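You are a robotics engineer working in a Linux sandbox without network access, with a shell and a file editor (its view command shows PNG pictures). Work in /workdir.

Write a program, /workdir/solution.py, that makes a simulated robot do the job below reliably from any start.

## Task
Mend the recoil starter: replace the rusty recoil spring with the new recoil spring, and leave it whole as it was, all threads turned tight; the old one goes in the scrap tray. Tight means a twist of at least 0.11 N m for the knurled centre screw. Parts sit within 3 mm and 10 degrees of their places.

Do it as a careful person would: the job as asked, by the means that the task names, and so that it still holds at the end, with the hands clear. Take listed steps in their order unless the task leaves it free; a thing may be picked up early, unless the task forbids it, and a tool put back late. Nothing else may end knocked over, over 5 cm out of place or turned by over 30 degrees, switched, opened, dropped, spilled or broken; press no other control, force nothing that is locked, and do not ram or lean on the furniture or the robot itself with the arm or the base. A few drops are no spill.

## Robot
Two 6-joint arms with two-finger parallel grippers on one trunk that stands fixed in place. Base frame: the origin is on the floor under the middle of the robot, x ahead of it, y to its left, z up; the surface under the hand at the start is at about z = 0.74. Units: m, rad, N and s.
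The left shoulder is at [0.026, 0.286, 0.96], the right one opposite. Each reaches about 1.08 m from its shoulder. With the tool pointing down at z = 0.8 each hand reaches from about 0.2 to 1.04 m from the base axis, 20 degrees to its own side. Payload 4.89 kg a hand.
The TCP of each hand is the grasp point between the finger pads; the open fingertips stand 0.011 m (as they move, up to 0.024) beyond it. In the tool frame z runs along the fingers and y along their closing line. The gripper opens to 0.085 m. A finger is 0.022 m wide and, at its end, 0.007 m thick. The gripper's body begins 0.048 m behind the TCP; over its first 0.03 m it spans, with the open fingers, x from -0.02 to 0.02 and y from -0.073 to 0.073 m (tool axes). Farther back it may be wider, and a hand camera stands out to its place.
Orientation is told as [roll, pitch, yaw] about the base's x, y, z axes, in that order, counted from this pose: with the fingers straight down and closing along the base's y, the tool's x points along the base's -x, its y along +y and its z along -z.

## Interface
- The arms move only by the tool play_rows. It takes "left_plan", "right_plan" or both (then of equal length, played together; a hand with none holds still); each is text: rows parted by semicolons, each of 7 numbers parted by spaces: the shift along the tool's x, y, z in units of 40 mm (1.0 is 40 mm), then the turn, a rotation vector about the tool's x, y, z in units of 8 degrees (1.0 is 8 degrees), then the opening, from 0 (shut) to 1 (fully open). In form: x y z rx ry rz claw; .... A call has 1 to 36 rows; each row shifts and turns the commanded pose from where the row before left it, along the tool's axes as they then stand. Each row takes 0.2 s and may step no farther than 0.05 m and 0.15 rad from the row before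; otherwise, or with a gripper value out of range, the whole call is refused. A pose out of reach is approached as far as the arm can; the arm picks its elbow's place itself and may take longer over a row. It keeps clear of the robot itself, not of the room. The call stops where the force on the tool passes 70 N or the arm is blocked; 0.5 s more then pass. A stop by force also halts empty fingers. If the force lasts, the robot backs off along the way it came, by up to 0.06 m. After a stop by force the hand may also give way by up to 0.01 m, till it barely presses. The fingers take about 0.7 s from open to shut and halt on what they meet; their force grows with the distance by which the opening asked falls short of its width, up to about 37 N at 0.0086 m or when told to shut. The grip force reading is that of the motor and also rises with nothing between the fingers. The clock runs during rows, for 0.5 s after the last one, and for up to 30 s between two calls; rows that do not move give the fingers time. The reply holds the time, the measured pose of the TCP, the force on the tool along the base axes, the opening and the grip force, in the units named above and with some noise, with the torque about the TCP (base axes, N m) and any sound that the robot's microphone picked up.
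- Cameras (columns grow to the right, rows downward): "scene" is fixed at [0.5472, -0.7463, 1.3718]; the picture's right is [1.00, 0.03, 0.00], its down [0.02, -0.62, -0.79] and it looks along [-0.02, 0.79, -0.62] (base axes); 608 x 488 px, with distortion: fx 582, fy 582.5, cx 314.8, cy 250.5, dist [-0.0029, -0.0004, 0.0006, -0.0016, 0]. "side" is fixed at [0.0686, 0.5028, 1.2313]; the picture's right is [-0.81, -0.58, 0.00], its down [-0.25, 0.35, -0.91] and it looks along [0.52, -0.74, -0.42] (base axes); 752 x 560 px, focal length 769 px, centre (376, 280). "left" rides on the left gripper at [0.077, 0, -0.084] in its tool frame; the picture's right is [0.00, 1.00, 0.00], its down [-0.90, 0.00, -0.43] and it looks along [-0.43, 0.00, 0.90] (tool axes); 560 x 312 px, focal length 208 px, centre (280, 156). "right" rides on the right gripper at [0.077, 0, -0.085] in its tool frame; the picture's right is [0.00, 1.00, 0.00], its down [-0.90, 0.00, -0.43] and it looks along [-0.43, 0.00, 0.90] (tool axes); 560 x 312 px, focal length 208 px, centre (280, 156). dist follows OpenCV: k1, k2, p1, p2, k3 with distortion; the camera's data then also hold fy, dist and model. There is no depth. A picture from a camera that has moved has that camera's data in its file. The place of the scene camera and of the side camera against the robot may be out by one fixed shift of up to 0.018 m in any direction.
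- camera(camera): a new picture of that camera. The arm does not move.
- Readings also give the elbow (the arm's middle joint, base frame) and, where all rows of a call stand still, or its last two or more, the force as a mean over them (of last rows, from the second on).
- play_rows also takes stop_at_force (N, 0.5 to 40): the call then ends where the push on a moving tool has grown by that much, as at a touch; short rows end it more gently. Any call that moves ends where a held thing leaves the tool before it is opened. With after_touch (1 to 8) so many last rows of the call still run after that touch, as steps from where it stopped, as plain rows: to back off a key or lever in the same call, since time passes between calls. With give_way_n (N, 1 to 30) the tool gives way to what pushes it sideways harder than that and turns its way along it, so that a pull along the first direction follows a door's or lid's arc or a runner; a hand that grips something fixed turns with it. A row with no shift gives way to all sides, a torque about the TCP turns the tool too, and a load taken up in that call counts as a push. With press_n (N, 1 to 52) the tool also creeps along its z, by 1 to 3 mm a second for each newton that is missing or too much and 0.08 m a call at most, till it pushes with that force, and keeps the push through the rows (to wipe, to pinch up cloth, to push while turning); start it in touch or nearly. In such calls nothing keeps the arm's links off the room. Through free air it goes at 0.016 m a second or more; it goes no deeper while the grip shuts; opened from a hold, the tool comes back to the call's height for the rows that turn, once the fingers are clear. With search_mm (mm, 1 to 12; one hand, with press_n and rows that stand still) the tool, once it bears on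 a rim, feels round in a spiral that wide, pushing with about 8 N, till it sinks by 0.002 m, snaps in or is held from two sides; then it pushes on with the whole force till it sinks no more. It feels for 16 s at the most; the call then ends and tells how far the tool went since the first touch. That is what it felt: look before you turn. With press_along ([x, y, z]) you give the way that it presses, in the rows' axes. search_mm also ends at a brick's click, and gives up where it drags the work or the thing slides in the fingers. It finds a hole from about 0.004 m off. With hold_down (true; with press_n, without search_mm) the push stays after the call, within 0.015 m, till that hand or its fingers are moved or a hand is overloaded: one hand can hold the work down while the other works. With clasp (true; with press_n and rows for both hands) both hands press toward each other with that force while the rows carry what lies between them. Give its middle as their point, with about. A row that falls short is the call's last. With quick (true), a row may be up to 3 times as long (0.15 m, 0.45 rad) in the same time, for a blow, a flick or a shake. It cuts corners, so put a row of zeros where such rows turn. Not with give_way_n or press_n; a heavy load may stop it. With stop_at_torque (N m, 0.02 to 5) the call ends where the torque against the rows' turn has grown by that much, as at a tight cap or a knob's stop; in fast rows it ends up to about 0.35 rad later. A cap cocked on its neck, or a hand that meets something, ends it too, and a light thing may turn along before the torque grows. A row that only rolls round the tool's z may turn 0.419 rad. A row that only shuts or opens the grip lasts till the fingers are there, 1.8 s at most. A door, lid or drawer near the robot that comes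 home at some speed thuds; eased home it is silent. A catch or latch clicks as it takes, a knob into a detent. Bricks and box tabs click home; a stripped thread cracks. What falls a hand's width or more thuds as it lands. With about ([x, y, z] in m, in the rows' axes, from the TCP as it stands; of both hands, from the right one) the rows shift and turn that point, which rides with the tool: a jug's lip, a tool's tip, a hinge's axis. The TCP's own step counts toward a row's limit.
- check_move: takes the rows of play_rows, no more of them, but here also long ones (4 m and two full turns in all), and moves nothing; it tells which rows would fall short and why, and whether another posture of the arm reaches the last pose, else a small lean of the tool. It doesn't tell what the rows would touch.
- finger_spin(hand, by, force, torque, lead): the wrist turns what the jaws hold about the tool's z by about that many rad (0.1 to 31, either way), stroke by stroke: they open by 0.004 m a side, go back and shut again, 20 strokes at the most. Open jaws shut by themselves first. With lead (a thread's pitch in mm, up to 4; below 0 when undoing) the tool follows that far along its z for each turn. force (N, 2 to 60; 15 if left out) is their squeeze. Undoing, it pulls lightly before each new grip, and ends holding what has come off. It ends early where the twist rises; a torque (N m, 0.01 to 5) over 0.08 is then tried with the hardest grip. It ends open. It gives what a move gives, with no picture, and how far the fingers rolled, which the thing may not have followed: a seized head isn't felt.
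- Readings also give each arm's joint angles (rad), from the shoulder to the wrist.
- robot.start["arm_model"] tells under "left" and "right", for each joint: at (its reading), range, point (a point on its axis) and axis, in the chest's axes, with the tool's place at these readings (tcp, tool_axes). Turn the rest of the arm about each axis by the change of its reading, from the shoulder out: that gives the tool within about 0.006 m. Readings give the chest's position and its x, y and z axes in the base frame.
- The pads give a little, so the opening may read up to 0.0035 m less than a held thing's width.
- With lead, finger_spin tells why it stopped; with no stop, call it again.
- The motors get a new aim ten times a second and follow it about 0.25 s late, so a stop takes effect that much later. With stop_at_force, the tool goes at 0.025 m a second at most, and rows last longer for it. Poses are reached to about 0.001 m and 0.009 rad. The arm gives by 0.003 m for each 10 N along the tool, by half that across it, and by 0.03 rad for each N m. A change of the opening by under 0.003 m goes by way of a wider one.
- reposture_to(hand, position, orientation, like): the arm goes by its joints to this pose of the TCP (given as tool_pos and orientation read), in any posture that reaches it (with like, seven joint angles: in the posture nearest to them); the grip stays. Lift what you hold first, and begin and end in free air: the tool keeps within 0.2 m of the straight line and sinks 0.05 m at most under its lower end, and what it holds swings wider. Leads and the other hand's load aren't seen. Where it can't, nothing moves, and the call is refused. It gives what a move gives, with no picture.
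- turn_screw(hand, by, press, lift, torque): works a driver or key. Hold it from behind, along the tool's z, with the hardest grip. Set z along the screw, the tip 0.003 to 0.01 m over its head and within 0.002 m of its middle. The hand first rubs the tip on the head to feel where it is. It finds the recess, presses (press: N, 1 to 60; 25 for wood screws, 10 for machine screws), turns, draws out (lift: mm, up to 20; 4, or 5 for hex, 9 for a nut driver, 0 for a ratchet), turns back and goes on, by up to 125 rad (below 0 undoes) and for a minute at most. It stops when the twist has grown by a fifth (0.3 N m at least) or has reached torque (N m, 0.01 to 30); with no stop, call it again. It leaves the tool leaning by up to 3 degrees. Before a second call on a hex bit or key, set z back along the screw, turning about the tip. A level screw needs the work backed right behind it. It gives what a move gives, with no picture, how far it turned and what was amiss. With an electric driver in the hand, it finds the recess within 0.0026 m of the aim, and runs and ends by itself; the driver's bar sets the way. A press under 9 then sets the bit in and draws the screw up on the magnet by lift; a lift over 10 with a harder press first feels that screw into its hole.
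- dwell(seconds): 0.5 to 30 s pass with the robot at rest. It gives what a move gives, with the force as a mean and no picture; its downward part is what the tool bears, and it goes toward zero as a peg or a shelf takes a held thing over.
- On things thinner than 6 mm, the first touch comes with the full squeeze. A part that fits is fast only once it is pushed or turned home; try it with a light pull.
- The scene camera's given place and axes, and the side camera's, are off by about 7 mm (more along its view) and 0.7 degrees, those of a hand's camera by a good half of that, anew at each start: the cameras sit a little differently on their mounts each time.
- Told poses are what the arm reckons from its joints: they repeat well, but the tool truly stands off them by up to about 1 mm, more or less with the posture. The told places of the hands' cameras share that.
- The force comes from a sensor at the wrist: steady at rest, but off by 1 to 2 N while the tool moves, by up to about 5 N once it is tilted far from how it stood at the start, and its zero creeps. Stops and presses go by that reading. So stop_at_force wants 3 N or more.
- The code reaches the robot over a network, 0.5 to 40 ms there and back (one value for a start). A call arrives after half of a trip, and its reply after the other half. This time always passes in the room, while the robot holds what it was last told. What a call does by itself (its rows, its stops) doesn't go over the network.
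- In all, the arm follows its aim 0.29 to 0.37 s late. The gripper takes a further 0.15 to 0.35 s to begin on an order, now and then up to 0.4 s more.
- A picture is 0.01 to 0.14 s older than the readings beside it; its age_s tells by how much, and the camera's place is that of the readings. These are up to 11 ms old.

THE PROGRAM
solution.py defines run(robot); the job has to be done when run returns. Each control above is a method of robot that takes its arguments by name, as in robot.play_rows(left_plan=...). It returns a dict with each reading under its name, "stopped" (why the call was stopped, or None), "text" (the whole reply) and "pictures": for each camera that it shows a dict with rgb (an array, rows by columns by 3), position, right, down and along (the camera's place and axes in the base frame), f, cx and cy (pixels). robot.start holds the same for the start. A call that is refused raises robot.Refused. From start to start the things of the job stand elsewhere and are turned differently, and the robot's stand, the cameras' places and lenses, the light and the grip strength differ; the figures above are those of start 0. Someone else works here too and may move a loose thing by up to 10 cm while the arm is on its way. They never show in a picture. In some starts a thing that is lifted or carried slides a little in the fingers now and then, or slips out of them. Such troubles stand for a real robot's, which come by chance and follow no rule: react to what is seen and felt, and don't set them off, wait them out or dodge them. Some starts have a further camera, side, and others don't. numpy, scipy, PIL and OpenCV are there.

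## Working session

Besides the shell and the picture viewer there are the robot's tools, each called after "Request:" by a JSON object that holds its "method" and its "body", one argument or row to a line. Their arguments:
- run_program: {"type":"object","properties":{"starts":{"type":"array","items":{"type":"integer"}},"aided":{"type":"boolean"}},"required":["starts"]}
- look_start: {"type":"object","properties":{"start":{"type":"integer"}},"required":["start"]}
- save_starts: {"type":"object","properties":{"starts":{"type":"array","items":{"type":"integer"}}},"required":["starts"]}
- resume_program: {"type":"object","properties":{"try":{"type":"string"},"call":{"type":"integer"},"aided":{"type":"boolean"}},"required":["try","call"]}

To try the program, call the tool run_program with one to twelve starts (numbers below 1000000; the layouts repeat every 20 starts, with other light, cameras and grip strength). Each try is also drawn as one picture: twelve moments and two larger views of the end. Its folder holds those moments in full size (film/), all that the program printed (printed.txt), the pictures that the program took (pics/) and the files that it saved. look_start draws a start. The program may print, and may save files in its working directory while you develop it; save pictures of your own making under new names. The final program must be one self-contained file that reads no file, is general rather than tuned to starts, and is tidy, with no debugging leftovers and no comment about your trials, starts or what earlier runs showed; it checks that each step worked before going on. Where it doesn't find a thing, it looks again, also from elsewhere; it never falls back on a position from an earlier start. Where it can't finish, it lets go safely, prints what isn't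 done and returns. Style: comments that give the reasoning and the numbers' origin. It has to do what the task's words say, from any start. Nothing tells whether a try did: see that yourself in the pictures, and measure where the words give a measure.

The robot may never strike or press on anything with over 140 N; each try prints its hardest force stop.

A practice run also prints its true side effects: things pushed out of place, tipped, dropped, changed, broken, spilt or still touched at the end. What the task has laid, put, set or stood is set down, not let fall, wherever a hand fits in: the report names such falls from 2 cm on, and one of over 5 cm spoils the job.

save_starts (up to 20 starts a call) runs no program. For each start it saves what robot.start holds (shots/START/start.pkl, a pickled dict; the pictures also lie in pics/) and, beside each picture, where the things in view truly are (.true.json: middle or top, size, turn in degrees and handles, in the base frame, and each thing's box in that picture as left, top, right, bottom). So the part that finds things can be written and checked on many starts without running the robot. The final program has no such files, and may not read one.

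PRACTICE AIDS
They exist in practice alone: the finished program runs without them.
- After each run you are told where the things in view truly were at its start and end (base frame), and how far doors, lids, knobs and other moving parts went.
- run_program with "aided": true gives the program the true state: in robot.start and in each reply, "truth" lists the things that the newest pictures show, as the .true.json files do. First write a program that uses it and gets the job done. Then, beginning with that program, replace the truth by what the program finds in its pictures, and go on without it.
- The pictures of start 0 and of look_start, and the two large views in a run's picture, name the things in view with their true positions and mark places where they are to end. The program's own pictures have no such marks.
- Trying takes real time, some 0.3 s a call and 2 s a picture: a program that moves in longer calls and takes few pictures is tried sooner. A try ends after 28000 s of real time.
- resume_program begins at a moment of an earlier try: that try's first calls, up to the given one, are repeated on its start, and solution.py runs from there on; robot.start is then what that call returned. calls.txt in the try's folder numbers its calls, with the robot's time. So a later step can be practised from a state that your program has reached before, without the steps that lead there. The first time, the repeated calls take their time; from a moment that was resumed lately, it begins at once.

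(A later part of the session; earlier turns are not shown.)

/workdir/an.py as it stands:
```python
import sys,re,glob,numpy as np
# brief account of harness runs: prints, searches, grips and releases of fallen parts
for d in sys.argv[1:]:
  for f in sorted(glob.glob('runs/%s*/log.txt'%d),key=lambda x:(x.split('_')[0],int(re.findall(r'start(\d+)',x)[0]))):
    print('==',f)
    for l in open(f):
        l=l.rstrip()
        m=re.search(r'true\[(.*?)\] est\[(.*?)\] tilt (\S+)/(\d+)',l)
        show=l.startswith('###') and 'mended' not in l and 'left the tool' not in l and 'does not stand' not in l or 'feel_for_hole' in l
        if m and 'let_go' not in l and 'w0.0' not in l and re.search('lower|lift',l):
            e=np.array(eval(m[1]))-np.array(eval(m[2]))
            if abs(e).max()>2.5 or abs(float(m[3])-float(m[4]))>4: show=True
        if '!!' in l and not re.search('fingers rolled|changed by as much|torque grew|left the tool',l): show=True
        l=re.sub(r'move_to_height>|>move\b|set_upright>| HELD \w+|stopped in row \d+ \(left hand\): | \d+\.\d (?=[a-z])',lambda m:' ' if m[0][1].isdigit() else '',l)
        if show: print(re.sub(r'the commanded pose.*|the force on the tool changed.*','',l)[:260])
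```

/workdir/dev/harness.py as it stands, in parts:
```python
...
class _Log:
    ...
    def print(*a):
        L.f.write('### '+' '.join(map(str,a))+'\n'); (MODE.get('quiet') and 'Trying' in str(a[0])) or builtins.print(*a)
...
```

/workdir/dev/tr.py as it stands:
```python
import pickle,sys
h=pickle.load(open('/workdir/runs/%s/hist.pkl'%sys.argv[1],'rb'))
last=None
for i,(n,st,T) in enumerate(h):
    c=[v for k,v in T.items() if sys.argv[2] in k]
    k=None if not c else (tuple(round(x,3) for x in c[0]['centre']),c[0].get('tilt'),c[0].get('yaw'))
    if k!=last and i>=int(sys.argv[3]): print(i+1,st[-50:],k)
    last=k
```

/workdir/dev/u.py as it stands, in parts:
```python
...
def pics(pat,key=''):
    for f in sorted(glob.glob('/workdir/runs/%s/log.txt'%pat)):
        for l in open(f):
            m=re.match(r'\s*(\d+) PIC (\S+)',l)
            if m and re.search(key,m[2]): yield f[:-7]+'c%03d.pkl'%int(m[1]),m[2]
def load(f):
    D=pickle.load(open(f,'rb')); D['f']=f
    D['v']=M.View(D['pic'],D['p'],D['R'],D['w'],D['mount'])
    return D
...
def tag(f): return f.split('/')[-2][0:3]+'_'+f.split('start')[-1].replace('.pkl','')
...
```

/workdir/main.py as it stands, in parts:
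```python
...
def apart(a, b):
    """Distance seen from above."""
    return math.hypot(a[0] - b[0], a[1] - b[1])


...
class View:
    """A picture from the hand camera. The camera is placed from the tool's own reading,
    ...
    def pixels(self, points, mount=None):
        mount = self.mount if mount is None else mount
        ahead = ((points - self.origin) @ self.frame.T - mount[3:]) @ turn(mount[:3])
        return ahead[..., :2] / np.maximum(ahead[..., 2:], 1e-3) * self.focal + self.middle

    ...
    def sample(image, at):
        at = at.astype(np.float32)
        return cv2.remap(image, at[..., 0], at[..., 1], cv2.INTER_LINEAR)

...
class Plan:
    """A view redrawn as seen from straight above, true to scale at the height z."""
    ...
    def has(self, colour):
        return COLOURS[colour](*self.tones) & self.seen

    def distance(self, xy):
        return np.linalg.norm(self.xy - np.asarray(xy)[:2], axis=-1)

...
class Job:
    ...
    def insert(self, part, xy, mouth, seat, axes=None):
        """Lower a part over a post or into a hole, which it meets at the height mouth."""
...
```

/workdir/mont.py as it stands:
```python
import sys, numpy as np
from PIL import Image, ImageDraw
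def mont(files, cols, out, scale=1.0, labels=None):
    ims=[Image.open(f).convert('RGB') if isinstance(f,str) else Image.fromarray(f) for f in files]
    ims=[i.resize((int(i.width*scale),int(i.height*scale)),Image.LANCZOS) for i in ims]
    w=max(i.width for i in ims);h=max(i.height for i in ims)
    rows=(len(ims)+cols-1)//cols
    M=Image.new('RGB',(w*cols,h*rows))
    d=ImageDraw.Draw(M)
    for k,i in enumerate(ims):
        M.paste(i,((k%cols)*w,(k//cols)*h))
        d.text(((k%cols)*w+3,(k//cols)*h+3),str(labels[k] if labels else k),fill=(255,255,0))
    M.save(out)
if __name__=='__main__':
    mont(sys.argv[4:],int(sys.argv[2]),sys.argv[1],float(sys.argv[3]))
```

Request:
{"method": "run_program", "body": {
  "starts": [61,63,66,67,68,73,75,76],
  "aided": true
}}

```text
start 61: the program ran to its end; ended at 388 s after 110 calls; force stops 0; side effects: none; picture: runs/051_start61/film.png
truly, at the start (base frame, m): new recoil spring middle [0.64, -0.095, 0.747], turned -176.0 degrees; rope reel middle [0.71, 0.12, 0.785], turned -90.0 degrees; yellow starter pawl middle [0.71, 0.102, 0.8], turned -90.0 degrees; yellow starter pawl middle [0.71, 0.138, 0.8], turned 90.0 degrees; cam plate middle [0.71, 0.12, 0.815], turned -90.0 degrees; knurled centre screw middle [0.71, 0.12, 0.823], turned -90.0 degrees; scrap tray top [0.506, -0.076, 0.744], turned -88.0 degrees; scrap tray middle [0.506, -0.076, 0.754], turned 92.0 degrees; starter leaflet middle [0.935, 0.215, 0.873], turned -77.0 degrees
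truly, at the end (base frame, m): new recoil spring middle [0.64, -0.095, 0.747], turned -176.0 degrees; rope reel middle [0.71, 0.12, 0.785], turned -90.0 degrees; yellow starter pawl middle [0.709, 0.102, 0.8], turned -90.0 degrees; yellow starter pawl middle [0.709, 0.139, 0.8], turned 90.0 degrees; cam plate middle [0.71, 0.12, 0.815], turned -90.0 degrees; knurled centre screw middle [0.848, 0.026, 0.752], turned 65.0 degrees; scrap tray top [0.506, -0.076, 0.744], turned -88.0 degrees; scrap tray middle [0.506, -0.076, 0.754], turned 92.0 degrees; starter leaflet middle [0.935, 0.215, 0.873], turned -77.0 degrees
Stopped: the centre screw is nowhere to be seen within reach. Not done: put the screw in its stand.

start 63: the program ran to its end; ended at 432 s after 139 calls; force stops 0; side effects: none; picture: runs/051_start63/film.png
truly, at the start (base frame, m): new recoil spring middle [0.389, -0.006, 0.747], turned 168.0 degrees; rope reel middle [0.56, 0.17, 0.785], turned -90.0 degrees; yellow starter pawl middle [0.56, 0.152, 0.8], turned -90.0 degrees; yellow starter pawl middle [0.56, 0.188, 0.8], turned 90.0 degrees; friction coil middle [0.56, 0.17, 0.801], turned -90.0 degrees; cam plate middle [0.56, 0.17, 0.815], turned -90.0 degrees; knurled centre screw middle [0.56, 0.17, 0.823], turned -90.0 degrees; scrap tray top [0.52, -0.135, 0.744], turned 90.0 degrees; scrap tray middle [0.52, -0.135, 0.754], turned -90.0 degrees; bronze pivot bush middle [0.59, -0.47, 0.757], turned -90.0 degrees; rubber damper middle [0.648, -0.47, 0.756], turned -90.0 degrees; blue retaining cap middle [0.706, -0.47, 0.754], turned -90.0 degrees; bronze pivot bush middle [0.59, -0.52, 0.757], turned -90.0 degrees
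truly, at the end (base frame, m): new recoil spring middle [0.389, -0.006, 0.747], turned 168.0 degrees; rope reel middle [0.56, 0.17, 0.785], turned -90.0 degrees; yellow starter pawl middle [0.56, 0.151, 0.8], turned -90.0 degrees; yellow starter pawl middle [0.56, 0.188, 0.8], turned 90.0 degrees; friction coil middle [0.56, 0.17, 0.801], turned -90.0 degrees; cam plate middle [0.56, 0.17, 0.815], turned -90.0 degrees; knurled centre screw middle [0.55, 0.005, 0.763], turned 15.0 degrees; scrap tray top [0.52, -0.135, 0.744], turned 90.0 degrees; scrap tray middle [0.52, -0.135, 0.754], turned -90.0 degrees; starter leaflet middle [0.866, 0.128, 0.873], turned -87.0 degrees; bronze pivot bush middle [0.59, -0.52, 0.757], turned -90.0 degrees; bronze pivot bush middle [0.59, -0.47, 0.757], turned -90.0 degrees; rubber damper middle [0.648, -0.52, 0.756], turned -90.0 degrees; rubber damper middle [0.648, -0.47, 0.756], turned -90.0 degrees
The starter is mended, and the rusty spring is in the scrap tray.

start 66: the program ran to its end; ended at 492 s after 158 calls; force stops 0; side effects: none; picture: runs/051_start66/film.png
truly, at the start (base frame, m): new recoil spring middle [0.386, 0.041, 0.747], turned -140.0 degrees; rope reel middle [0.56, 0.17, 0.785], turned -90.0 degrees; yellow starter pawl middle [0.56, 0.152, 0.8], turned -90.0 degrees; yellow starter pawl middle [0.56, 0.189, 0.8], turned 90.0 degrees; cam plate middle [0.56, 0.17, 0.815], turned -90.0 degrees; knurled centre screw middle [0.56, 0.17, 0.823], turned -90.0 degrees; scrap tray top [0.52, -0.135, 0.744], turned 90.0 degrees; scrap tray middle [0.52, -0.135, 0.754], turned -90.0 degrees; starter leaflet middle [0.867, 0.076, 0.873], turned -107.0 degrees
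truly, at the end (base frame, m): new recoil spring middle [0.386, 0.041, 0.747], turned -140.0 degrees; rope reel middle [0.56, 0.17, 0.785], turned -90.0 degrees; yellow starter pawl middle [0.56, 0.152, 0.8], turned -90.0 degrees; yellow starter pawl middle [0.56, 0.188, 0.8], turned 90.0 degrees; friction coil middle [0.56, 0.17, 0.801], turned -90.0 degrees; cam plate middle [0.56, 0.17, 0.815], turned -90.0 degrees; knurled centre screw middle [0.55, 0.005, 0.763], turned 52.0 degrees; scrap tray top [0.52, -0.135, 0.744], turned 90.0 degrees; scrap tray middle [0.52, -0.135, 0.754], turned -90.0 degrees; starter leaflet middle [0.867, 0.076, 0.873], turned -107.0 degrees; bronze pivot bush middle [0.59, -0.52, 0.757], turned -90.0 degrees; bronze pivot bush middle [0.59, -0.47, 0.757], turned -90.0 degrees; rubber damper middle [0.648, -0.52, 0.756], turned -90.0 degrees; rubber damper middle [0.648, -0.47, 0.756], turned -90.0 degrees
The starter is mended, and the rusty spring is in the scrap tray.

start 67: the program ran to its end; ended at 402 s after 120 calls; force stops 0; side effects: none; picture: runs/051_start67/film.png
truly, at the start (base frame, m): new recoil spring middle [0.473, 0.163, 0.747], turned -139.0 degrees; rope reel middle [0.66, 0.17, 0.785], turned -90.0 degrees; yellow starter pawl middle [0.66, 0.152, 0.8], turned -90.0 degrees; yellow starter pawl middle [0.66, 0.188, 0.8], turned 90.0 degrees; friction coil middle [0.66, 0.17, 0.801], turned -90.0 degrees; cam plate middle [0.66, 0.17, 0.815], turned -90.0 degrees; knurled centre screw middle [0.66, 0.17, 0.823], turned -90.0 degrees; scrap tray top [0.62, -0.135, 0.744], turned 90.0 degrees; scrap tray middle [0.62, -0.135, 0.754], turned -90.0 degrees
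truly, at the end (base frame, m): new recoil spring middle [0.473, 0.163, 0.747], turned -139.0 degrees; rope reel middle [0.66, 0.17, 0.785], turned -90.0 degrees; yellow starter pawl middle [0.66, 0.152, 0.8], turned -90.0 degrees; yellow starter pawl middle [0.66, 0.188, 0.8], turned 91.0 degrees; friction coil middle [0.66, 0.17, 0.801], turned -90.0 degrees; cam plate middle [0.66, 0.17, 0.815], turned -91.0 degrees; knurled centre screw middle [0.484, 0.41, 0.753], turned 150.0 degrees; scrap tray top [0.62, -0.135, 0.744], turned 90.0 degrees; starter leaflet middle [0.931, 0.099, 0.873], turned -87.0 degrees; scrap tray middle [0.62, -0.135, 0.754], turned -90.0 degrees
Stopped: the centre screw is nowhere to be seen within reach. Not done: put the screw in its stand.

start 68: the program ran to its end; ended at 417 s after 128 calls; force stops 0; side effects: none; picture: runs/051_start68/film.png
truly, at the start (base frame, m): new recoil spring middle [0.344, 0.135, 0.747], turned 15.0 degrees; rope reel middle [0.51, 0.22, 0.785], turned -90.0 degrees; yellow starter pawl middle [0.51, 0.202, 0.8], turned -90.0 degrees; yellow starter pawl middle [0.51, 0.239, 0.8], turned 90.0 degrees; cam plate middle [0.51, 0.22, 0.815], turned -90.0 degrees; knurled centre screw middle [0.51, 0.22, 0.823], turned -90.0 degrees; scrap tray top [0.47, -0.085, 0.744], turned 90.0 degrees; starter leaflet middle [0.764, 0.108, 0.873], turned -82.0 degrees; scrap tray middle [0.47, -0.085, 0.754], turned -90.0 degrees
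truly, at the end (base frame, m): new recoil spring middle [0.344, 0.135, 0.747], turned 15.0 degrees; rope reel middle [0.51, 0.22, 0.785], turned -90.0 degrees; yellow starter pawl middle [0.51, 0.202, 0.8], turned -90.0 degrees; yellow starter pawl middle [0.51, 0.239, 0.8], turned 90.0 degrees; cam plate middle [0.51, 0.22, 0.815], turned -90.0 degrees; knurled centre screw middle [0.5, 0.055, 0.763], turned -90.0 degrees; scrap tray top [0.47, -0.085, 0.744], turned 90.0 degrees; scrap tray middle [0.47, -0.085, 0.754], turned -90.0 degrees; starter leaflet middle [0.764, 0.108, 0.873], turned -82.0 degrees; bronze pivot bush middle [0.54, -0.47, 0.757], turned -90.0 degrees; bronze pivot bush middle [0.54, -0.42, 0.757], turned -90.0 degrees; rubber damper middle [0.598, -0.47, 0.756], turned -90.0 degrees; needle bearing middle [0.656, -0.57, 0.773], turned -90.0 degrees; rubber damper middle [0.598, -0.42, 0.756], turned -90.0 degrees
The starter is mended, and the rusty spring is in the scrap tray.

start 73: the program ran to its end; ended at 429 s after 137 calls; force stops 0; side effects: none; picture: runs/051_start73/film.png
truly, at the start (base frame, m): new recoil spring middle [0.802, -0.026, 0.747], turned -95.0 degrees; rope reel middle [0.771, 0.163, 0.785], turned -45.0 degrees; yellow starter pawl middle [0.784, 0.15, 0.8], turned -45.0 degrees; yellow starter pawl middle [0.758, 0.176, 0.8], turned 135.0 degrees; cam plate middle [0.771, 0.163, 0.815], turned -45.0 degrees; knurled centre screw middle [0.771, 0.163, 0.823], turned -45.0 degrees; scrap tray top [0.958, -0.081, 0.744], turned 135.0 degrees
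truly, at the end (base frame, m): new recoil spring middle [0.802, -0.026, 0.747], turned -95.0 degrees; rope reel middle [0.771, 0.163, 0.785], turned -45.0 degrees; yellow starter pawl middle [0.784, 0.15, 0.8], turned -45.0 degrees; yellow starter pawl middle [0.758, 0.175, 0.8], turned 137.0 degrees; cam plate middle [0.77, 0.162, 0.815], turned -45.0 degrees; knurled centre screw middle [0.879, 0.039, 0.775], turned -12.0 degrees; scrap tray top [0.958, -0.081, 0.744], turned 135.0 degrees; scrap tray middle [0.958, -0.081, 0.754], turned -45.0 degrees; starter leaflet middle [0.957, 0.32, 0.873], turned -63.0 degrees
The starter is mended, and the rusty spring is in the scrap tray.

start 75: the program ran to its end; ended at 450 s after 149 calls; force stops 0; side effects: none; picture: runs/051_start75/film.png
truly, at the start (base frame, m): new recoil spring middle [0.415, 0.041, 0.747], turned -53.0 degrees; rope reel middle [0.61, 0.12, 0.785], turned -90.0 degrees; yellow starter pawl middle [0.61, 0.102, 0.8], turned -90.0 degrees; yellow starter pawl middle [0.61, 0.139, 0.8], turned 90.0 degrees; friction coil middle [0.61, 0.12, 0.801], turned -90.0 degrees; cam plate middle [0.61, 0.12, 0.815], turned -90.0 degrees; knurled centre screw middle [0.61, 0.12, 0.823], turned -90.0 degrees; scrap tray top [0.57, -0.185, 0.744], turned 90.0 degrees; scrap tray middle [0.57, -0.185, 0.754], turned -90.0 degrees; starter leaflet middle [0.865, 0.18, 0.873], turned -90.0 degrees; bronze pivot bush middle [0.64, -0.52, 0.757], turned -90.0 degrees
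truly, at the end (base frame, m): new recoil spring middle [0.419, 0.043, 0.747], turned -52.0 degrees; rope reel middle [0.61, 0.121, 0.785], turned -90.0 degrees; yellow starter pawl middle [0.61, 0.102, 0.8], turned -90.0 degrees; yellow starter pawl middle [0.61, 0.139, 0.8], turned 90.0 degrees; friction coil middle [0.61, 0.121, 0.801], turned -89.0 degrees; cam plate middle [0.61, 0.121, 0.815], turned -90.0 degrees; knurled centre screw middle [0.6, -0.044, 0.763], turned 45.0 degrees; scrap tray top [0.57, -0.185, 0.744], turned 90.0 degrees; scrap tray middle [0.57, -0.185, 0.754], turned -90.0 degrees; starter leaflet middle [0.865, 0.18, 0.873], turned -90.0 degrees; bronze pivot bush middle [0.64, -0.57, 0.757], turned -90.0 degrees; bronze pivot bush middle [0.64, -0.52, 0.757], turned -90.0 degrees
The starter is mended, and the rusty spring is in the scrap tray.

start 76: the program ran to its end; ended at 442 s after 144 calls; force stops 0; side effects: none; picture: runs/051_start76/film.png
truly, at the start (base frame, m): new recoil spring middle [0.409, 0.037, 0.747], turned -149.0 degrees; rope reel middle [0.56, 0.07, 0.785], turned -90.0 degrees; yellow starter pawl middle [0.56, 0.052, 0.8], turned -90.0 degrees; yellow starter pawl middle [0.56, 0.088, 0.8], turned 90.0 degrees; friction coil middle [0.56, 0.07, 0.801], turned -90.0 degrees; cam plate middle [0.56, 0.07, 0.815], turned -90.0 degrees; knurled centre screw middle [0.56, 0.07, 0.823], turned -90.0 degrees; scrap tray top [0.52, -0.235, 0.744], turned 90.0 degrees; scrap tray middle [0.52, -0.235, 0.754], turned -90.0 degrees; starter leaflet middle [0.789, 0.073, 0.873], turned -100.0 degrees
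truly, at the end (base frame, m): new recoil spring middle [0.409, 0.037, 0.747], turned -149.0 degrees; rope reel middle [0.56, 0.07, 0.785], turned -90.0 degrees; yellow starter pawl middle [0.56, 0.052, 0.8], turned -90.0 degrees; yellow starter pawl middle [0.56, 0.088, 0.8], turned 90.0 degrees; friction coil middle [0.56, 0.07, 0.801], turned -90.0 degrees; cam plate middle [0.56, 0.07, 0.815], turned -90.0 degrees; knurled centre screw middle [0.55, -0.095, 0.763], turned 166.0 degrees; scrap tray top [0.52, -0.235, 0.744], turned 90.0 degrees; scrap tray middle [0.52, -0.235, 0.754], turned -90.0 degrees; starter leaflet middle [0.789, 0.073, 0.873], turned -100.0 degrees; bronze pivot bush middle [0.59, -0.57, 0.757], turned -90.0 degrees; bronze pivot bush middle [0.59, -0.62, 0.757], turned -90.0 degrees; rubber damper middle [0.648, -0.57, 0.756], turned -90.0 degrees; rubber damper middle [0.648, -0.62, 0.756], turned -90.0 degrees
The starter is mended, and the rusty spring is in the scrap tray.
```

```bash
cd /workdir; python an.py 051 | grep -v 'feel_for_hole\|does not stand' | cut -c1-160 | head -70; python dev/tr.py 051_start73 'centre screw' 100 | tail -8
```

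```text
== runs/051_start61/log.txt
### DROP call 63 z870 centre screw into_stand carry 0/18: [139.0, -94.0] z752 tilt 90 yaw 65.0
### FALLEN 79 centre screw views 3 like 0.83 err [-6.4, 2.5, 0.8] slant [176.0, 29.0] true [139.0, -94.0] z752 tilt 90
### FALLEN 85 centre screw views 3 like 0.76 err [-0.8, -0.0, 0.8] slant [159.0, 94.0] true [139.0, -94.0] z752 tilt 90
 87  hunt>leads>views_from_high>travel>move p[806.2, 23.2, 1079.3] o[-0.0, 0.0, 1.57] w84.7 F[-1.0, 0.4, -0.2] !! left hand out of reach, approached as far as t
### FALLEN 89 centre screw views 1 like 0.00
### FALLEN 91 centre screw views 2 like 0.73 err [-2.8, -0.5, 3.7] slant [138.0, 110.0] true [139.0, -94.0] z752 tilt 90
 92  hunt>look_down>travel p[783.5, 25.6, 1118.9] o[0.0, 0.0, -1.44] w84.7 F[-1.1, 0.3, 0.6] !! left hand out of reach, approached as far as the arm can: row 12
### FALLEN 98 centre screw views 3 like 0.76 err [-0.8, -0.1, 0.2] slant [156.0, 91.0] true [139.0, -94.0] z752 tilt 90
 99  hunt>leads>views_from_high>travel>move p[806.7, 20.0, 1073.5] o[-0.0, -0.0, 1.57] w84.7 F[-0.3, 0.6, -0.5] !! left hand out of reach, approached as far as 
### FALLEN 101 centre screw views 3 like 0.00
### FALLEN 103 centre screw views 4 like 0.00
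### FALLEN 105 centre screw views 5 like 0.00
### FALLEN 107 centre screw views 6 like 0.00
### FALLEN 109 centre screw views 7 like 0.00
### Stopped: the centre screw is nowhere to be seen within reach. Not done: put the screw in its stand.
== runs/051_start63/log.txt
### DROP call 57 z871 centre screw into_stand carry 0/18: [45.0, -23.0] z792 tilt 80 yaw 28.0
### FALLEN 73 centre screw views 3 like 0.80 err [-1.1, -0.3, -1.6] slant [-24.0, 80.0] true [45.0, -23.0] z792 tilt 80
 89  turn_over>carry>lift>move p[613.8, 142.5, 863.1] o[-0.0, -0.0, -0.42] w23.2 F[-0.5, -0.5, -1.7] true[13.1, 0.6, 17.1] est[12.9, -0.6, 17.8] tilt 80/90
 91  turn_over>lower_onto>lower>move p[380.4, 221.9, 768.8] o[-0.0, -0.0, -1.57] w23.2 F[0.2, -0.8, -0.1] true[14.1, 0.7, 16.8] est[12.9, -0.6, 17.8] tilt 81/90
### FALLEN 101 centre screw views 3 like 0.73 err [-0.6, -0.4, 0.0] slant [-91.0, 88.0] true [-178.0, 63.0] z752 tilt 90
== runs/051_start66/log.txt
### DROP call 59 z871 centre screw into_stand carry 0/9: [-34.0, -155.0] z761 tilt 90 yaw 151.0
### FALLEN 75 centre screw views 3 like 0.71 err [1.2, 1.3, 2.8] slant [56.0, 104.0] true [-34.0, -155.0] z761 tilt 90
### FALLEN 81 centre screw views 3 like 0.79 err [0.6, 0.4, -1.8] slant [57.0, 84.0] true [-34.0, -155.0] z761 tilt 90
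### Trying again: the fingers stopped short of the centre screw.
### FALLEN 103 centre screw views 3 like 0.80 err [0.9, 0.2, -1.7] slant [60.0, 81.0] true [-34.0, -155.0] z761 tilt 90
112  turn_over>carry>lift>move p[526.6, 15.3, 863.0] o[0.0, 0.0, 2.5] w26.0 F[0.7, -0.2, -1.6] true[-2.2, 0.5, 17.0] est[0.5, 0.8, 17.4] tilt 91/90
### FALLEN 124 centre screw views 3 like 0.70 err [0.3, 0.3, 0.7] slant [-102.0, 93.0] true [-175.0, 118.0] z752 tilt 90
== runs/051_start67/log.txt
### DROP call 53 z871 centre screw into_stand carry 0/9: [50.0, -153.0] z753 tilt 180 yaw -120.0
### FALLEN 69 centre screw views 3 like 0.54 err [0.4, 1.8, 2.4] slant [128.0, 108.0] true [50.0, -153.0] z753 tilt 180
### FALLEN 75 centre screw views 3 like 0.71 err [-0.3, 0.5, 0.9] slant [-22.0, 175.0] true [50.0, -153.0] z753 tilt 180
### FALLEN 103 centre screw views 3 like 0.00
### FALLEN 107 centre screw views 1 like 0.00
### FALLEN 109 centre screw views 2 like 0.00
### FALLEN 111 centre screw views 3 like 0.35 err [175.3, -213.7, 24.4] slant [-97.0, 72.0] true [-175.0, 240.0] z753 tilt 180
### FALLEN 113 centre screw views 4 like 0.00
### FALLEN 115 centre screw views 5 like 0.00
### FALLEN 117 centre screw views 6 like 0.00
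### FALLEN 119 centre screw views 7 like 0.00
### Stopped: the centre screw is nowhere to be seen within reach. Not done: put the screw in its stand.
== runs/051_start68/log.txt
### DROP call 60 z871 centre screw into_stand carry 0/9: [-128.0, -132.0] z750 tilt 51 yaw 161.0
### FALLEN 76 centre screw views 3 like 0.71 err [0.5, 2.3, 0.9] slant [-103.0, 61.0] true [-128.0, -132.0] z750 tilt 51
### FALLEN 82 centre screw views 3 like 0.78 err [0.9, 1.3, 1.1] slant [-107.0, 62.0] true [-128.0, -132.0] z750 tilt 51
 98  turn_over>insert>carry>lift>move p[376.3, 69.6, 863.9] o[0.0, 0.62, -1.87] w24.0 F[0.2, 0.1, 0.2] true[4.9, -0.4, 29.6] est[5.6, -0.4, 29.3] tilt 51/62
103  turn_over>insert>lower>move p[491.1, 55.4, 802.0] o[0.01, -0.47, 0.0] w24.0 F[0.3, -1.3, 1.2] true[3.8, 0.4, 29.5] est[5.6, -0.4, 29.3] tilt 11/0 !! 
105  turn_over>insert>lower>move p[489.3, 54.9, 791.7] o[0.01, -0.45, 0.0] w24.0 F[1.3, -1.1, 0.9] true[3.9, -0.1, 30.0] est[5.6, -0.4, 29.3] tilt 10/1 !! 
== runs/051_start73/log.txt
 25   survey>map_bench>views_from_high>travel>move p[859.4, 54.7, 997.9] o[-0.0, -0.0, -0.0] w85.1 F[0.3, 0.0, 0.1] !! left hand out of reach, approached as far
### DROP call 77 z871 centre screw into_stand carry 0/18: [52.0, 19.0] z795 tilt 173 yaw 179.0
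### FALLEN 93 centre screw views 3 like 0.71 err [4.5, 0.4, -12.7] slant [-172.0, 23.0] true [52.0, 19.0] z795 tilt 173
109  turn_over>insert>carry>lift>move p[822.8, 182.1, 872.5] o[-0.0, 0.4, -3.0] w23.6 F[-0.4, -1.0, -1.0] true[-5.5, 0.2, 14.4] est[-5.9, 0.2, 27.5] tilt 174/23
114  turn_over>insert>lower>move p[875.4, 37.4, 790.6] o[-0.0, 0.0, -0.0] w23.6 F[0.1, 0.3, 0.8] true[-4.6, 0.6, 13.6] est[-5.9, 0.2, 27.5] tilt 165/0 !! 
127  into_stand>insert>carry>lift>move p[884.2, 37.1, 870.8] o[-0.0, -0.0, 0.0] w23.6 F[0.2, 0.2, -0.1] true[1.2, -0.1, 12.8] est[-0.1, -0.2, 25.0] tilt 180/0
132  into_stand>insert>lower>move p[881.0, 39.4, 786.9] o[-0.0, -0.0, 0.0] w23.2 F[0.2, 0.4, 1.1] true[2.0, -0.4, 12.9] est[-0.1, -0.2, 25.0] tilt 180/0 !! 
137  finish>move p[878.3, 40.6, 927.2] o[-0.0, -0.01, 0.0] w38.4 F[0.2, -0.3, 0.1] !! left hand out of reach, approached as far as the arm can: row 3 (row 3: jo
== runs/051_start75/log.txt
### DROP call 63 z871 centre screw into_stand carry 0/9: [-146.0, -61.0] z752 tilt 90 yaw -158.0
### FALLEN 79 centre screw views 3 like 0.69 err [0.4, 0.4, 0.3] slant [110.0, 81.0] true [-146.0, -61.0] z752 tilt 90
### FALLEN 85 centre screw views 3 like 0.74 err [-0.0, -1.0, 0.7] slant [112.0, 93.0] true [-146.0, -61.0] z752 tilt 90
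### FALLEN 112 centre screw views 3 like 0.73 err [-0.8, -0.0, 0.0] slant [-88.0, 89.0] true [-180.0, 163.0] z752 tilt 90
== runs/051_start76/log.txt
### DROP call 60 z871 centre screw into_stand carry 0/9: [-58.0, -175.0] z752 tilt 90 yaw -54.0
### FALLEN 76 centre screw views 3 like 0.73 err [-1.4, -0.1, -0.4] slant [-161.0, 70.0] true [-58.0, -175.0] z752 tilt 90
### FALLEN 82 centre screw views 3 like 0.75 err [-0.9, 1.0, 1.1] slant [-145.0, 95.0] true [-58.0, -175.0] z752 tilt 90
### FALLEN 109 centre screw views 3 like 0.79 err [-1.0, -0.1, -0.1] slant [-90.0, 88.0] true [-179.0, 209.0] z752 tilt 90
112 set_upright>turn_over>release>let_go>grip ((0.882, 0.037, 0.775), 180, -12.0)
123 take>close_on>grip ((0.883, 0.037, 0.775), 180, -12.0)
124 into_stand>insert>carry>lift>move_to_height>move ((0.883, 0.037, 0.859), 180, -12.0)
125 into_stand>insert>carry>move ((0.879, 0.039, 0.859), 180, -12.0)
126 into_stand>insert>settle>move ((0.879, 0.039, 0.791), 180, -12.0)
127 into_stand>insert>settle>move ((0.879, 0.038, 0.791), 180, -12.0)
128 into_stand>insert>settle>move ((0.879, 0.039, 0.791), 180, -12.0)
129 into_stand>insert>lower>move_to_height>move ((0.879, 0.039, 0.775), 180, -12.0)
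```

```bash
cd /workdir; cat dev/u.py; python dev/tr.py 051_start67 'centre screw' 70; grep -v DET runs/051_start67/log.txt | awk '$1>=88 && $1<=99' | cut -c1-170; python - <<'E'
import sys; sys.path.insert(0,'/workdir')
from mont import mont
import glob,pickle,cv2
L=lambda f:pickle.load(open(f,'rb'))['pic']['rgb']
a=[L(f) for f in sorted(glob.glob('/workdir/runs/051_start67/c*.pkl')) if 98<=int(f[-7:-4])<=103]
b=[cv2.resize(L(f)[60:216,140:420],None,fx=2,fy=2,interpolation=cv2.INTER_CUBIC) for f in sorted(glob.glob('/workdir/runs/051_start73/c*.pkl')) if 88<=int(f[-7:-4])<=93 or int(f[-7:-4])>115]
mont(a+b,3,'/workdir/m.png',1)
E
```

```text
import sys,re,glob,pickle,math,numpy as np,cv2
sys.path.insert(0,'/workdir')
import main as M
from mont import mont
def pics(pat,key=''):
    for f in sorted(glob.glob('/workdir/runs/%s/log.txt'%pat)):
        for l in open(f):
            m=re.match(r'\s*(\d+) PIC (\S+)',l)
            if m and re.search(key,m[2]): yield f[:-7]+'c%03d.pkl'%int(m[1]),m[2]
def load(f):
    D=pickle.load(open(f,'rb')); D['f']=f
    D['v']=M.View(D['pic'],D['p'],D['R'],D['w'],D['mount'])
    return D
_H={}
def truth(f):
    d=f[:f.rindex('/')]
    if d not in _H: _H[d]=pickle.load(open(d+'/hist.pkl','rb'))
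    D=pickle.load(open(f,'rb'))
    k=[i for i,h in enumerate(_H[d]) if h[0]=='camera'][sorted(glob.glob(d+'/c*.pkl'),key=lambda x:int(re.findall(r'c(\d+)\.pkl',x)[0])).index(f)]
    return _H[d][k][2]
def tag(f): return f.split('/')[-2][0:3]+'_'+f.split('start')[-1].replace('.pkl','')
NM={'new spring':'new recoil spring','rusty spring':'rusty recoil spring','centre screw':'knurled centre screw'}
DZ={'new spring':.0065,'rusty spring':.0065,'rope reel':.018,'cam plate':.006,'centre screw':.001,'friction coil':.008}
def ht(p):
    a=M.axes_of(p)[:,2]; return round(math.degrees(math.atan2(a[1],a[0]))),round(math.degrees(math.acos(np.clip(a[2],-1,1))))
def err(part,p,T):
    t=T[NM.get(part.name,part.name)]
    return ((p[:3]+DZ[part.name]*M.axes_of(p)[:,2]-t['centre'])*1e3).round(1).tolist(),'z%.3f'%t['centre'][2],'head,tilt',ht(p),'true tilt',t.get('tilt'),'yaw',t.get('yaw')
def draw(D,part,p,half=45,size=270):
    v=D['v']; c=v.pixels(p[:3]); k=size/2/half
    A=np.array([[k,0,size/2-k*c[0]],[0,k,size/2-k*c[1]]]); im=cv2.warpAffine(D['pic']['rgb'],A,(size,size))
    for r in v.pixels(part.rims_at(p)):
        cv2.polylines(im,[cv2.convexHull((r@A[:,:2].T+A[:,2]).round().astype(np.int32))],True,(255,0,255),1)
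    return im
88 t_upright>turn_over>carry>lift>move_to_height>move ((0.709, 0.017, 0.844), 180, -120.0)
89 set_upright>turn_over>carry>move ((0.484, 0.409, 0.842), 180, 150.0)
90 ght>turn_over>lower_onto>lower>move_to_height>move ((0.484, 0.41, 0.753), 180, 150.0)
 88  328.8 set_upright>turn_over>take_fallen>reach_for>settle>move p[709.0, 17.4, 787.8] o[0.0, 0.0, 0.0] w38.1 F[0.8, 0.2, -0.3]
 89  330.7 set_upright>turn_over>take_fallen>reach_for>move p[709.6, 17.4, 767.8] o[0.0, 0.0, 0.0] w38.1 F[0.4, 0.0, -0.4]
 90  331.9 set_upright>turn_over>take_fallen>close_on>grip p[709.6, 17.4, 767.9] o[0.0, 0.0, 0.0] w24.1 F[0.5, 0.1, 0.1]
 91  336.8 set_upright>turn_over>carry>lift>move_to_height>move p[709.1, 17.2, 859.3] o[0.0, 0.0, 0.0] w24.1 F[1.0, 0.4, -0.8] HELD knurl true[0.1, -0.2, 14.3] est[0.5, -
 92  342.4 set_upright>turn_over>carry>move p[483.4, 409.0, 857.0] o[0.0, -0.01, -1.57] w24.1 F[0.6, -0.5, -1.0] HELD knurl true[0.1, 0.6, 14.0] est[0.5, -0.1, 13.0] tilt
 93  346.9 set_upright>turn_over>lower_onto>lower>move_to_height>move p[483.5, 409.3, 767.7] o[0.0, -0.01, -1.57] w24.1 F[0.8, 0.1, 0.9] HELD knurl true[0.8, 0.5, 13.7] e
 94  348.2 set_upright>turn_over>release>let_go>grip p[483.5, 409.3, 767.6] o[0.0, -0.01, -1.57] w38.9 F[0.0, -0.1, -0.2]
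 95  350.7 set_upright>turn_over>release>move p[483.6, 409.0, 802.8] o[0.0, -0.01, -1.57] w38.9 F[1.0, 0.0, -0.3]
 96  354.9 set_upright>withdraw>move_to_height>move p[483.2, 409.7, 879.0] o[0.0, -0.01, -1.57] w38.9 F[-0.1, 0.4, -0.4]
 97  356.6 set_upright>hunt>grip p[483.2, 409.7, 879.4] o[0.0, -0.01, -1.57] w85.1 F[0.3, 0.4, 0.1]
 98  357.8 set_upright>hunt>look_down>travel>move p[483.5, 409.5, 880.1] o[-0.0, 0.0, -1.57] w85.1 F[0.4, 0.0, -0.1]
 99 PIC set_upright>hunt>look_down>look
```

View /workdir/m.png

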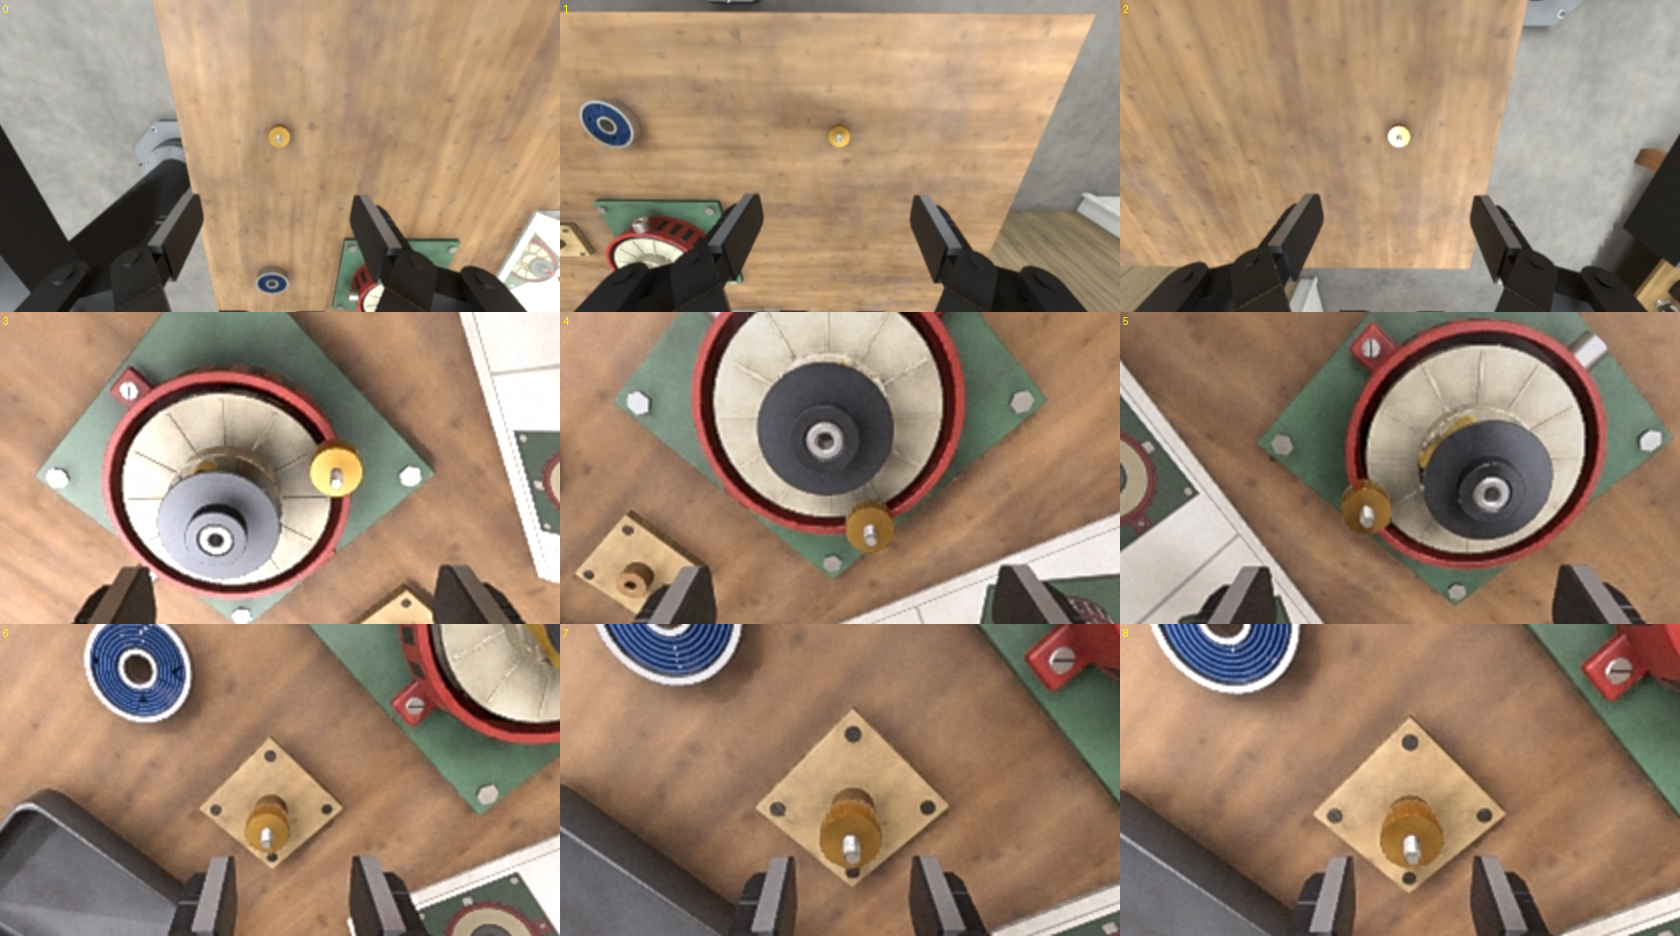

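```bash
cd /workdir/dev; cat > t20.py <<'E'
from u import *
rows=[]
for f,st in pics('0[2-5]*_start*','take>|expect'):
    try: D=pickle.load(open(f,'rb'))
    except Exception: continue
    T={t['name']:t for t in (D['truth'] or []) if 'centre' in t}
    t=T.get('knurled centre screw')
    if t is None or t.get('tilt') not in (0,1,2,178,179,180): continue
    c=np.array(t['centre'])
    if M.apart(c,D['p'])>0.01: continue
    v=M.View(D['pic'],D['p'],D['R'],D['w'],D['mount'])
    up=t['tilt']<90
    top=c[2]+(0.013 if up else 0.001)
    pl=M.Plan(v,c,0.012,top,cell=0.0005); d=pl.distance(c)
    raw=v.sample(D['pic']['rgb'],v.pixels(np.dstack([pl.xy,np.full(pl.xy.shape[:2],top)])))
    p2=M.Plan(v,c,0.003,top+0.005,cell=0.0005)
    rows.append((pl.has('yellow')[d<0.009].mean(),tag(f),st[-28:],up,np.median(raw[d<0.009],0).astype(int).tolist(),round(p2.has('yellow')[p2.distance(c)<0.002].mean(),2), round(p2.has('shiny')[p2.distance(c)<0.002].mean(),2)))
rows.sort()
print(len(rows),len({r[1].split('/')[0].split('_')[1] for r in rows}))
for r in rows[:14]: print('%.2f'%r[0],*r[1:])
print('brightest'); 
for r in sorted(rows,key=lambda r:-r[4][1])[:10]: print('%.2f'%r[0],*r[1:])
print('centre'); 
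for r in sorted(rows,key=lambda r:r[5])[:12]: print('%.2f'%r[0],*r[1:])
D=load('/workdir/runs/051_start67/c103.pkl'); c=D['v'].pixels(np.array([0.484,0.41,0.754])).round().astype(int); print(D['pic']['rgb'][c[1]-7:c[1]+8:3,c[0]-7:c[0]+8:3].reshape(5,-1))
E
python t20.py
```

```text
254 70
0.67 051_73/c135 into_stand>expect>look False [149, 107, 52] 0.0 1.0
0.68 051_73/c123 take>look False [137, 98, 46] 0.0 1.0
0.97 024_0/c207 take>look True [104, 66, 21] 1.0 0.0
0.99 025_27/c071 take>look True [100, 63, 20] 1.0 0.0
0.99 024_18/c231 take>look True [118, 82, 31] 1.0 0.0
0.99 026_31/c295 take>look True [115, 77, 27] 1.0 0.0
0.99 024_12/c210 take>look True [93, 58, 17] 1.0 0.0
1.00 026_25/c290 take>look True [103, 66, 22] 1.0 0.0
1.00 024_17/c211 take>look True [146, 101, 41] 1.0 0.0
1.00 020_2/c063 into_stand>expect>look True [129, 88, 34] 1.0 0.0
1.00 020_2/c211 take>locate>look_down>look True [129, 90, 36] 1.0 0.0
1.00 020_2/c215 take>look True [128, 87, 33] 1.0 0.0
1.00 020_2/c219 take>look True [104, 68, 23] 1.0 0.0
1.00 020_2/c241 screw_home>expect>look True [112, 74, 26] 1.0 0.0
brightest
1.00 043_223/c185 e>take>locate>look_down>look True [176, 123, 52] 1.0 0.0
1.00 044_73/c062 into_stand>expect>look True [173, 123, 57] 1.0 0.0
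1.00 024_17/c200 take>locate>look_down>look True [166, 118, 51] 1.0 0.0
1.00 032_17/c148 take>locate>look_down>look True [165, 118, 51] 1.0 0.0
1.00 032_17/c517 e>take>locate>look_down>look True [162, 115, 50] 1.0 0.0
1.00 032_17/c440 e>take>locate>look_down>look True [160, 113, 50] 1.0 0.0
1.00 036_46/c188 e>take>locate>look_down>look True [163, 112, 44] 1.0 0.0
1.00 032_17/c166 into_stand>expect>look True [159, 111, 45] 1.0 0.0
1.00 020_6/c201 take>locate>look_down>look True [159, 110, 44] 1.0 0.0
1.00 037_53/c064 into_stand>expect>look True [149, 110, 46] 1.0 0.0
centre
0.67 051_73/c135 into_stand>expect>look False [149, 107, 52] 0.0 1.0
0.68 051_73/c123 take>look False [137, 98, 46] 0.0 1.0
0.97 024_0/c207 take>look True [104, 66, 21] 1.0 0.0
0.99 025_27/c071 take>look True [100, 63, 20] 1.0 0.0
0.99 024_18/c231 take>look True [118, 82, 31] 1.0 0.0
0.99 026_31/c295 take>look True [115, 77, 27] 1.0 0.0
0.99 024_12/c210 take>look True [93, 58, 17] 1.0 0.0
1.00 026_25/c290 take>look True [103, 66, 22] 1.0 0.0
1.00 024_17/c211 take>look True [146, 101, 41] 1.0 0.0
1.00 020_2/c063 into_stand>expect>look True [129, 88, 34] 1.0 0.0
1.00 020_2/c211 take>locate>look_down>look True [129, 90, 36] 1.0 0.0
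1.00 020_2/c215 take>look True [128, 87, 33] 1.0 0.0
[[255 249 233 255 255 251 255 255 234 253 253 206 253 253 188]
 [255 255 254 255 255 255 255 255 225 255 254 193 255 255 183]
 [255 254 254 255 255 251 181 170 140 206 198 156 254 254 188]
 [255 255 255 255 255 253 214 207 197 213 209 192 255 255 207]
 [255 255 250 255 255 253 255 255 254 255 255 247 255 255 225]]
```

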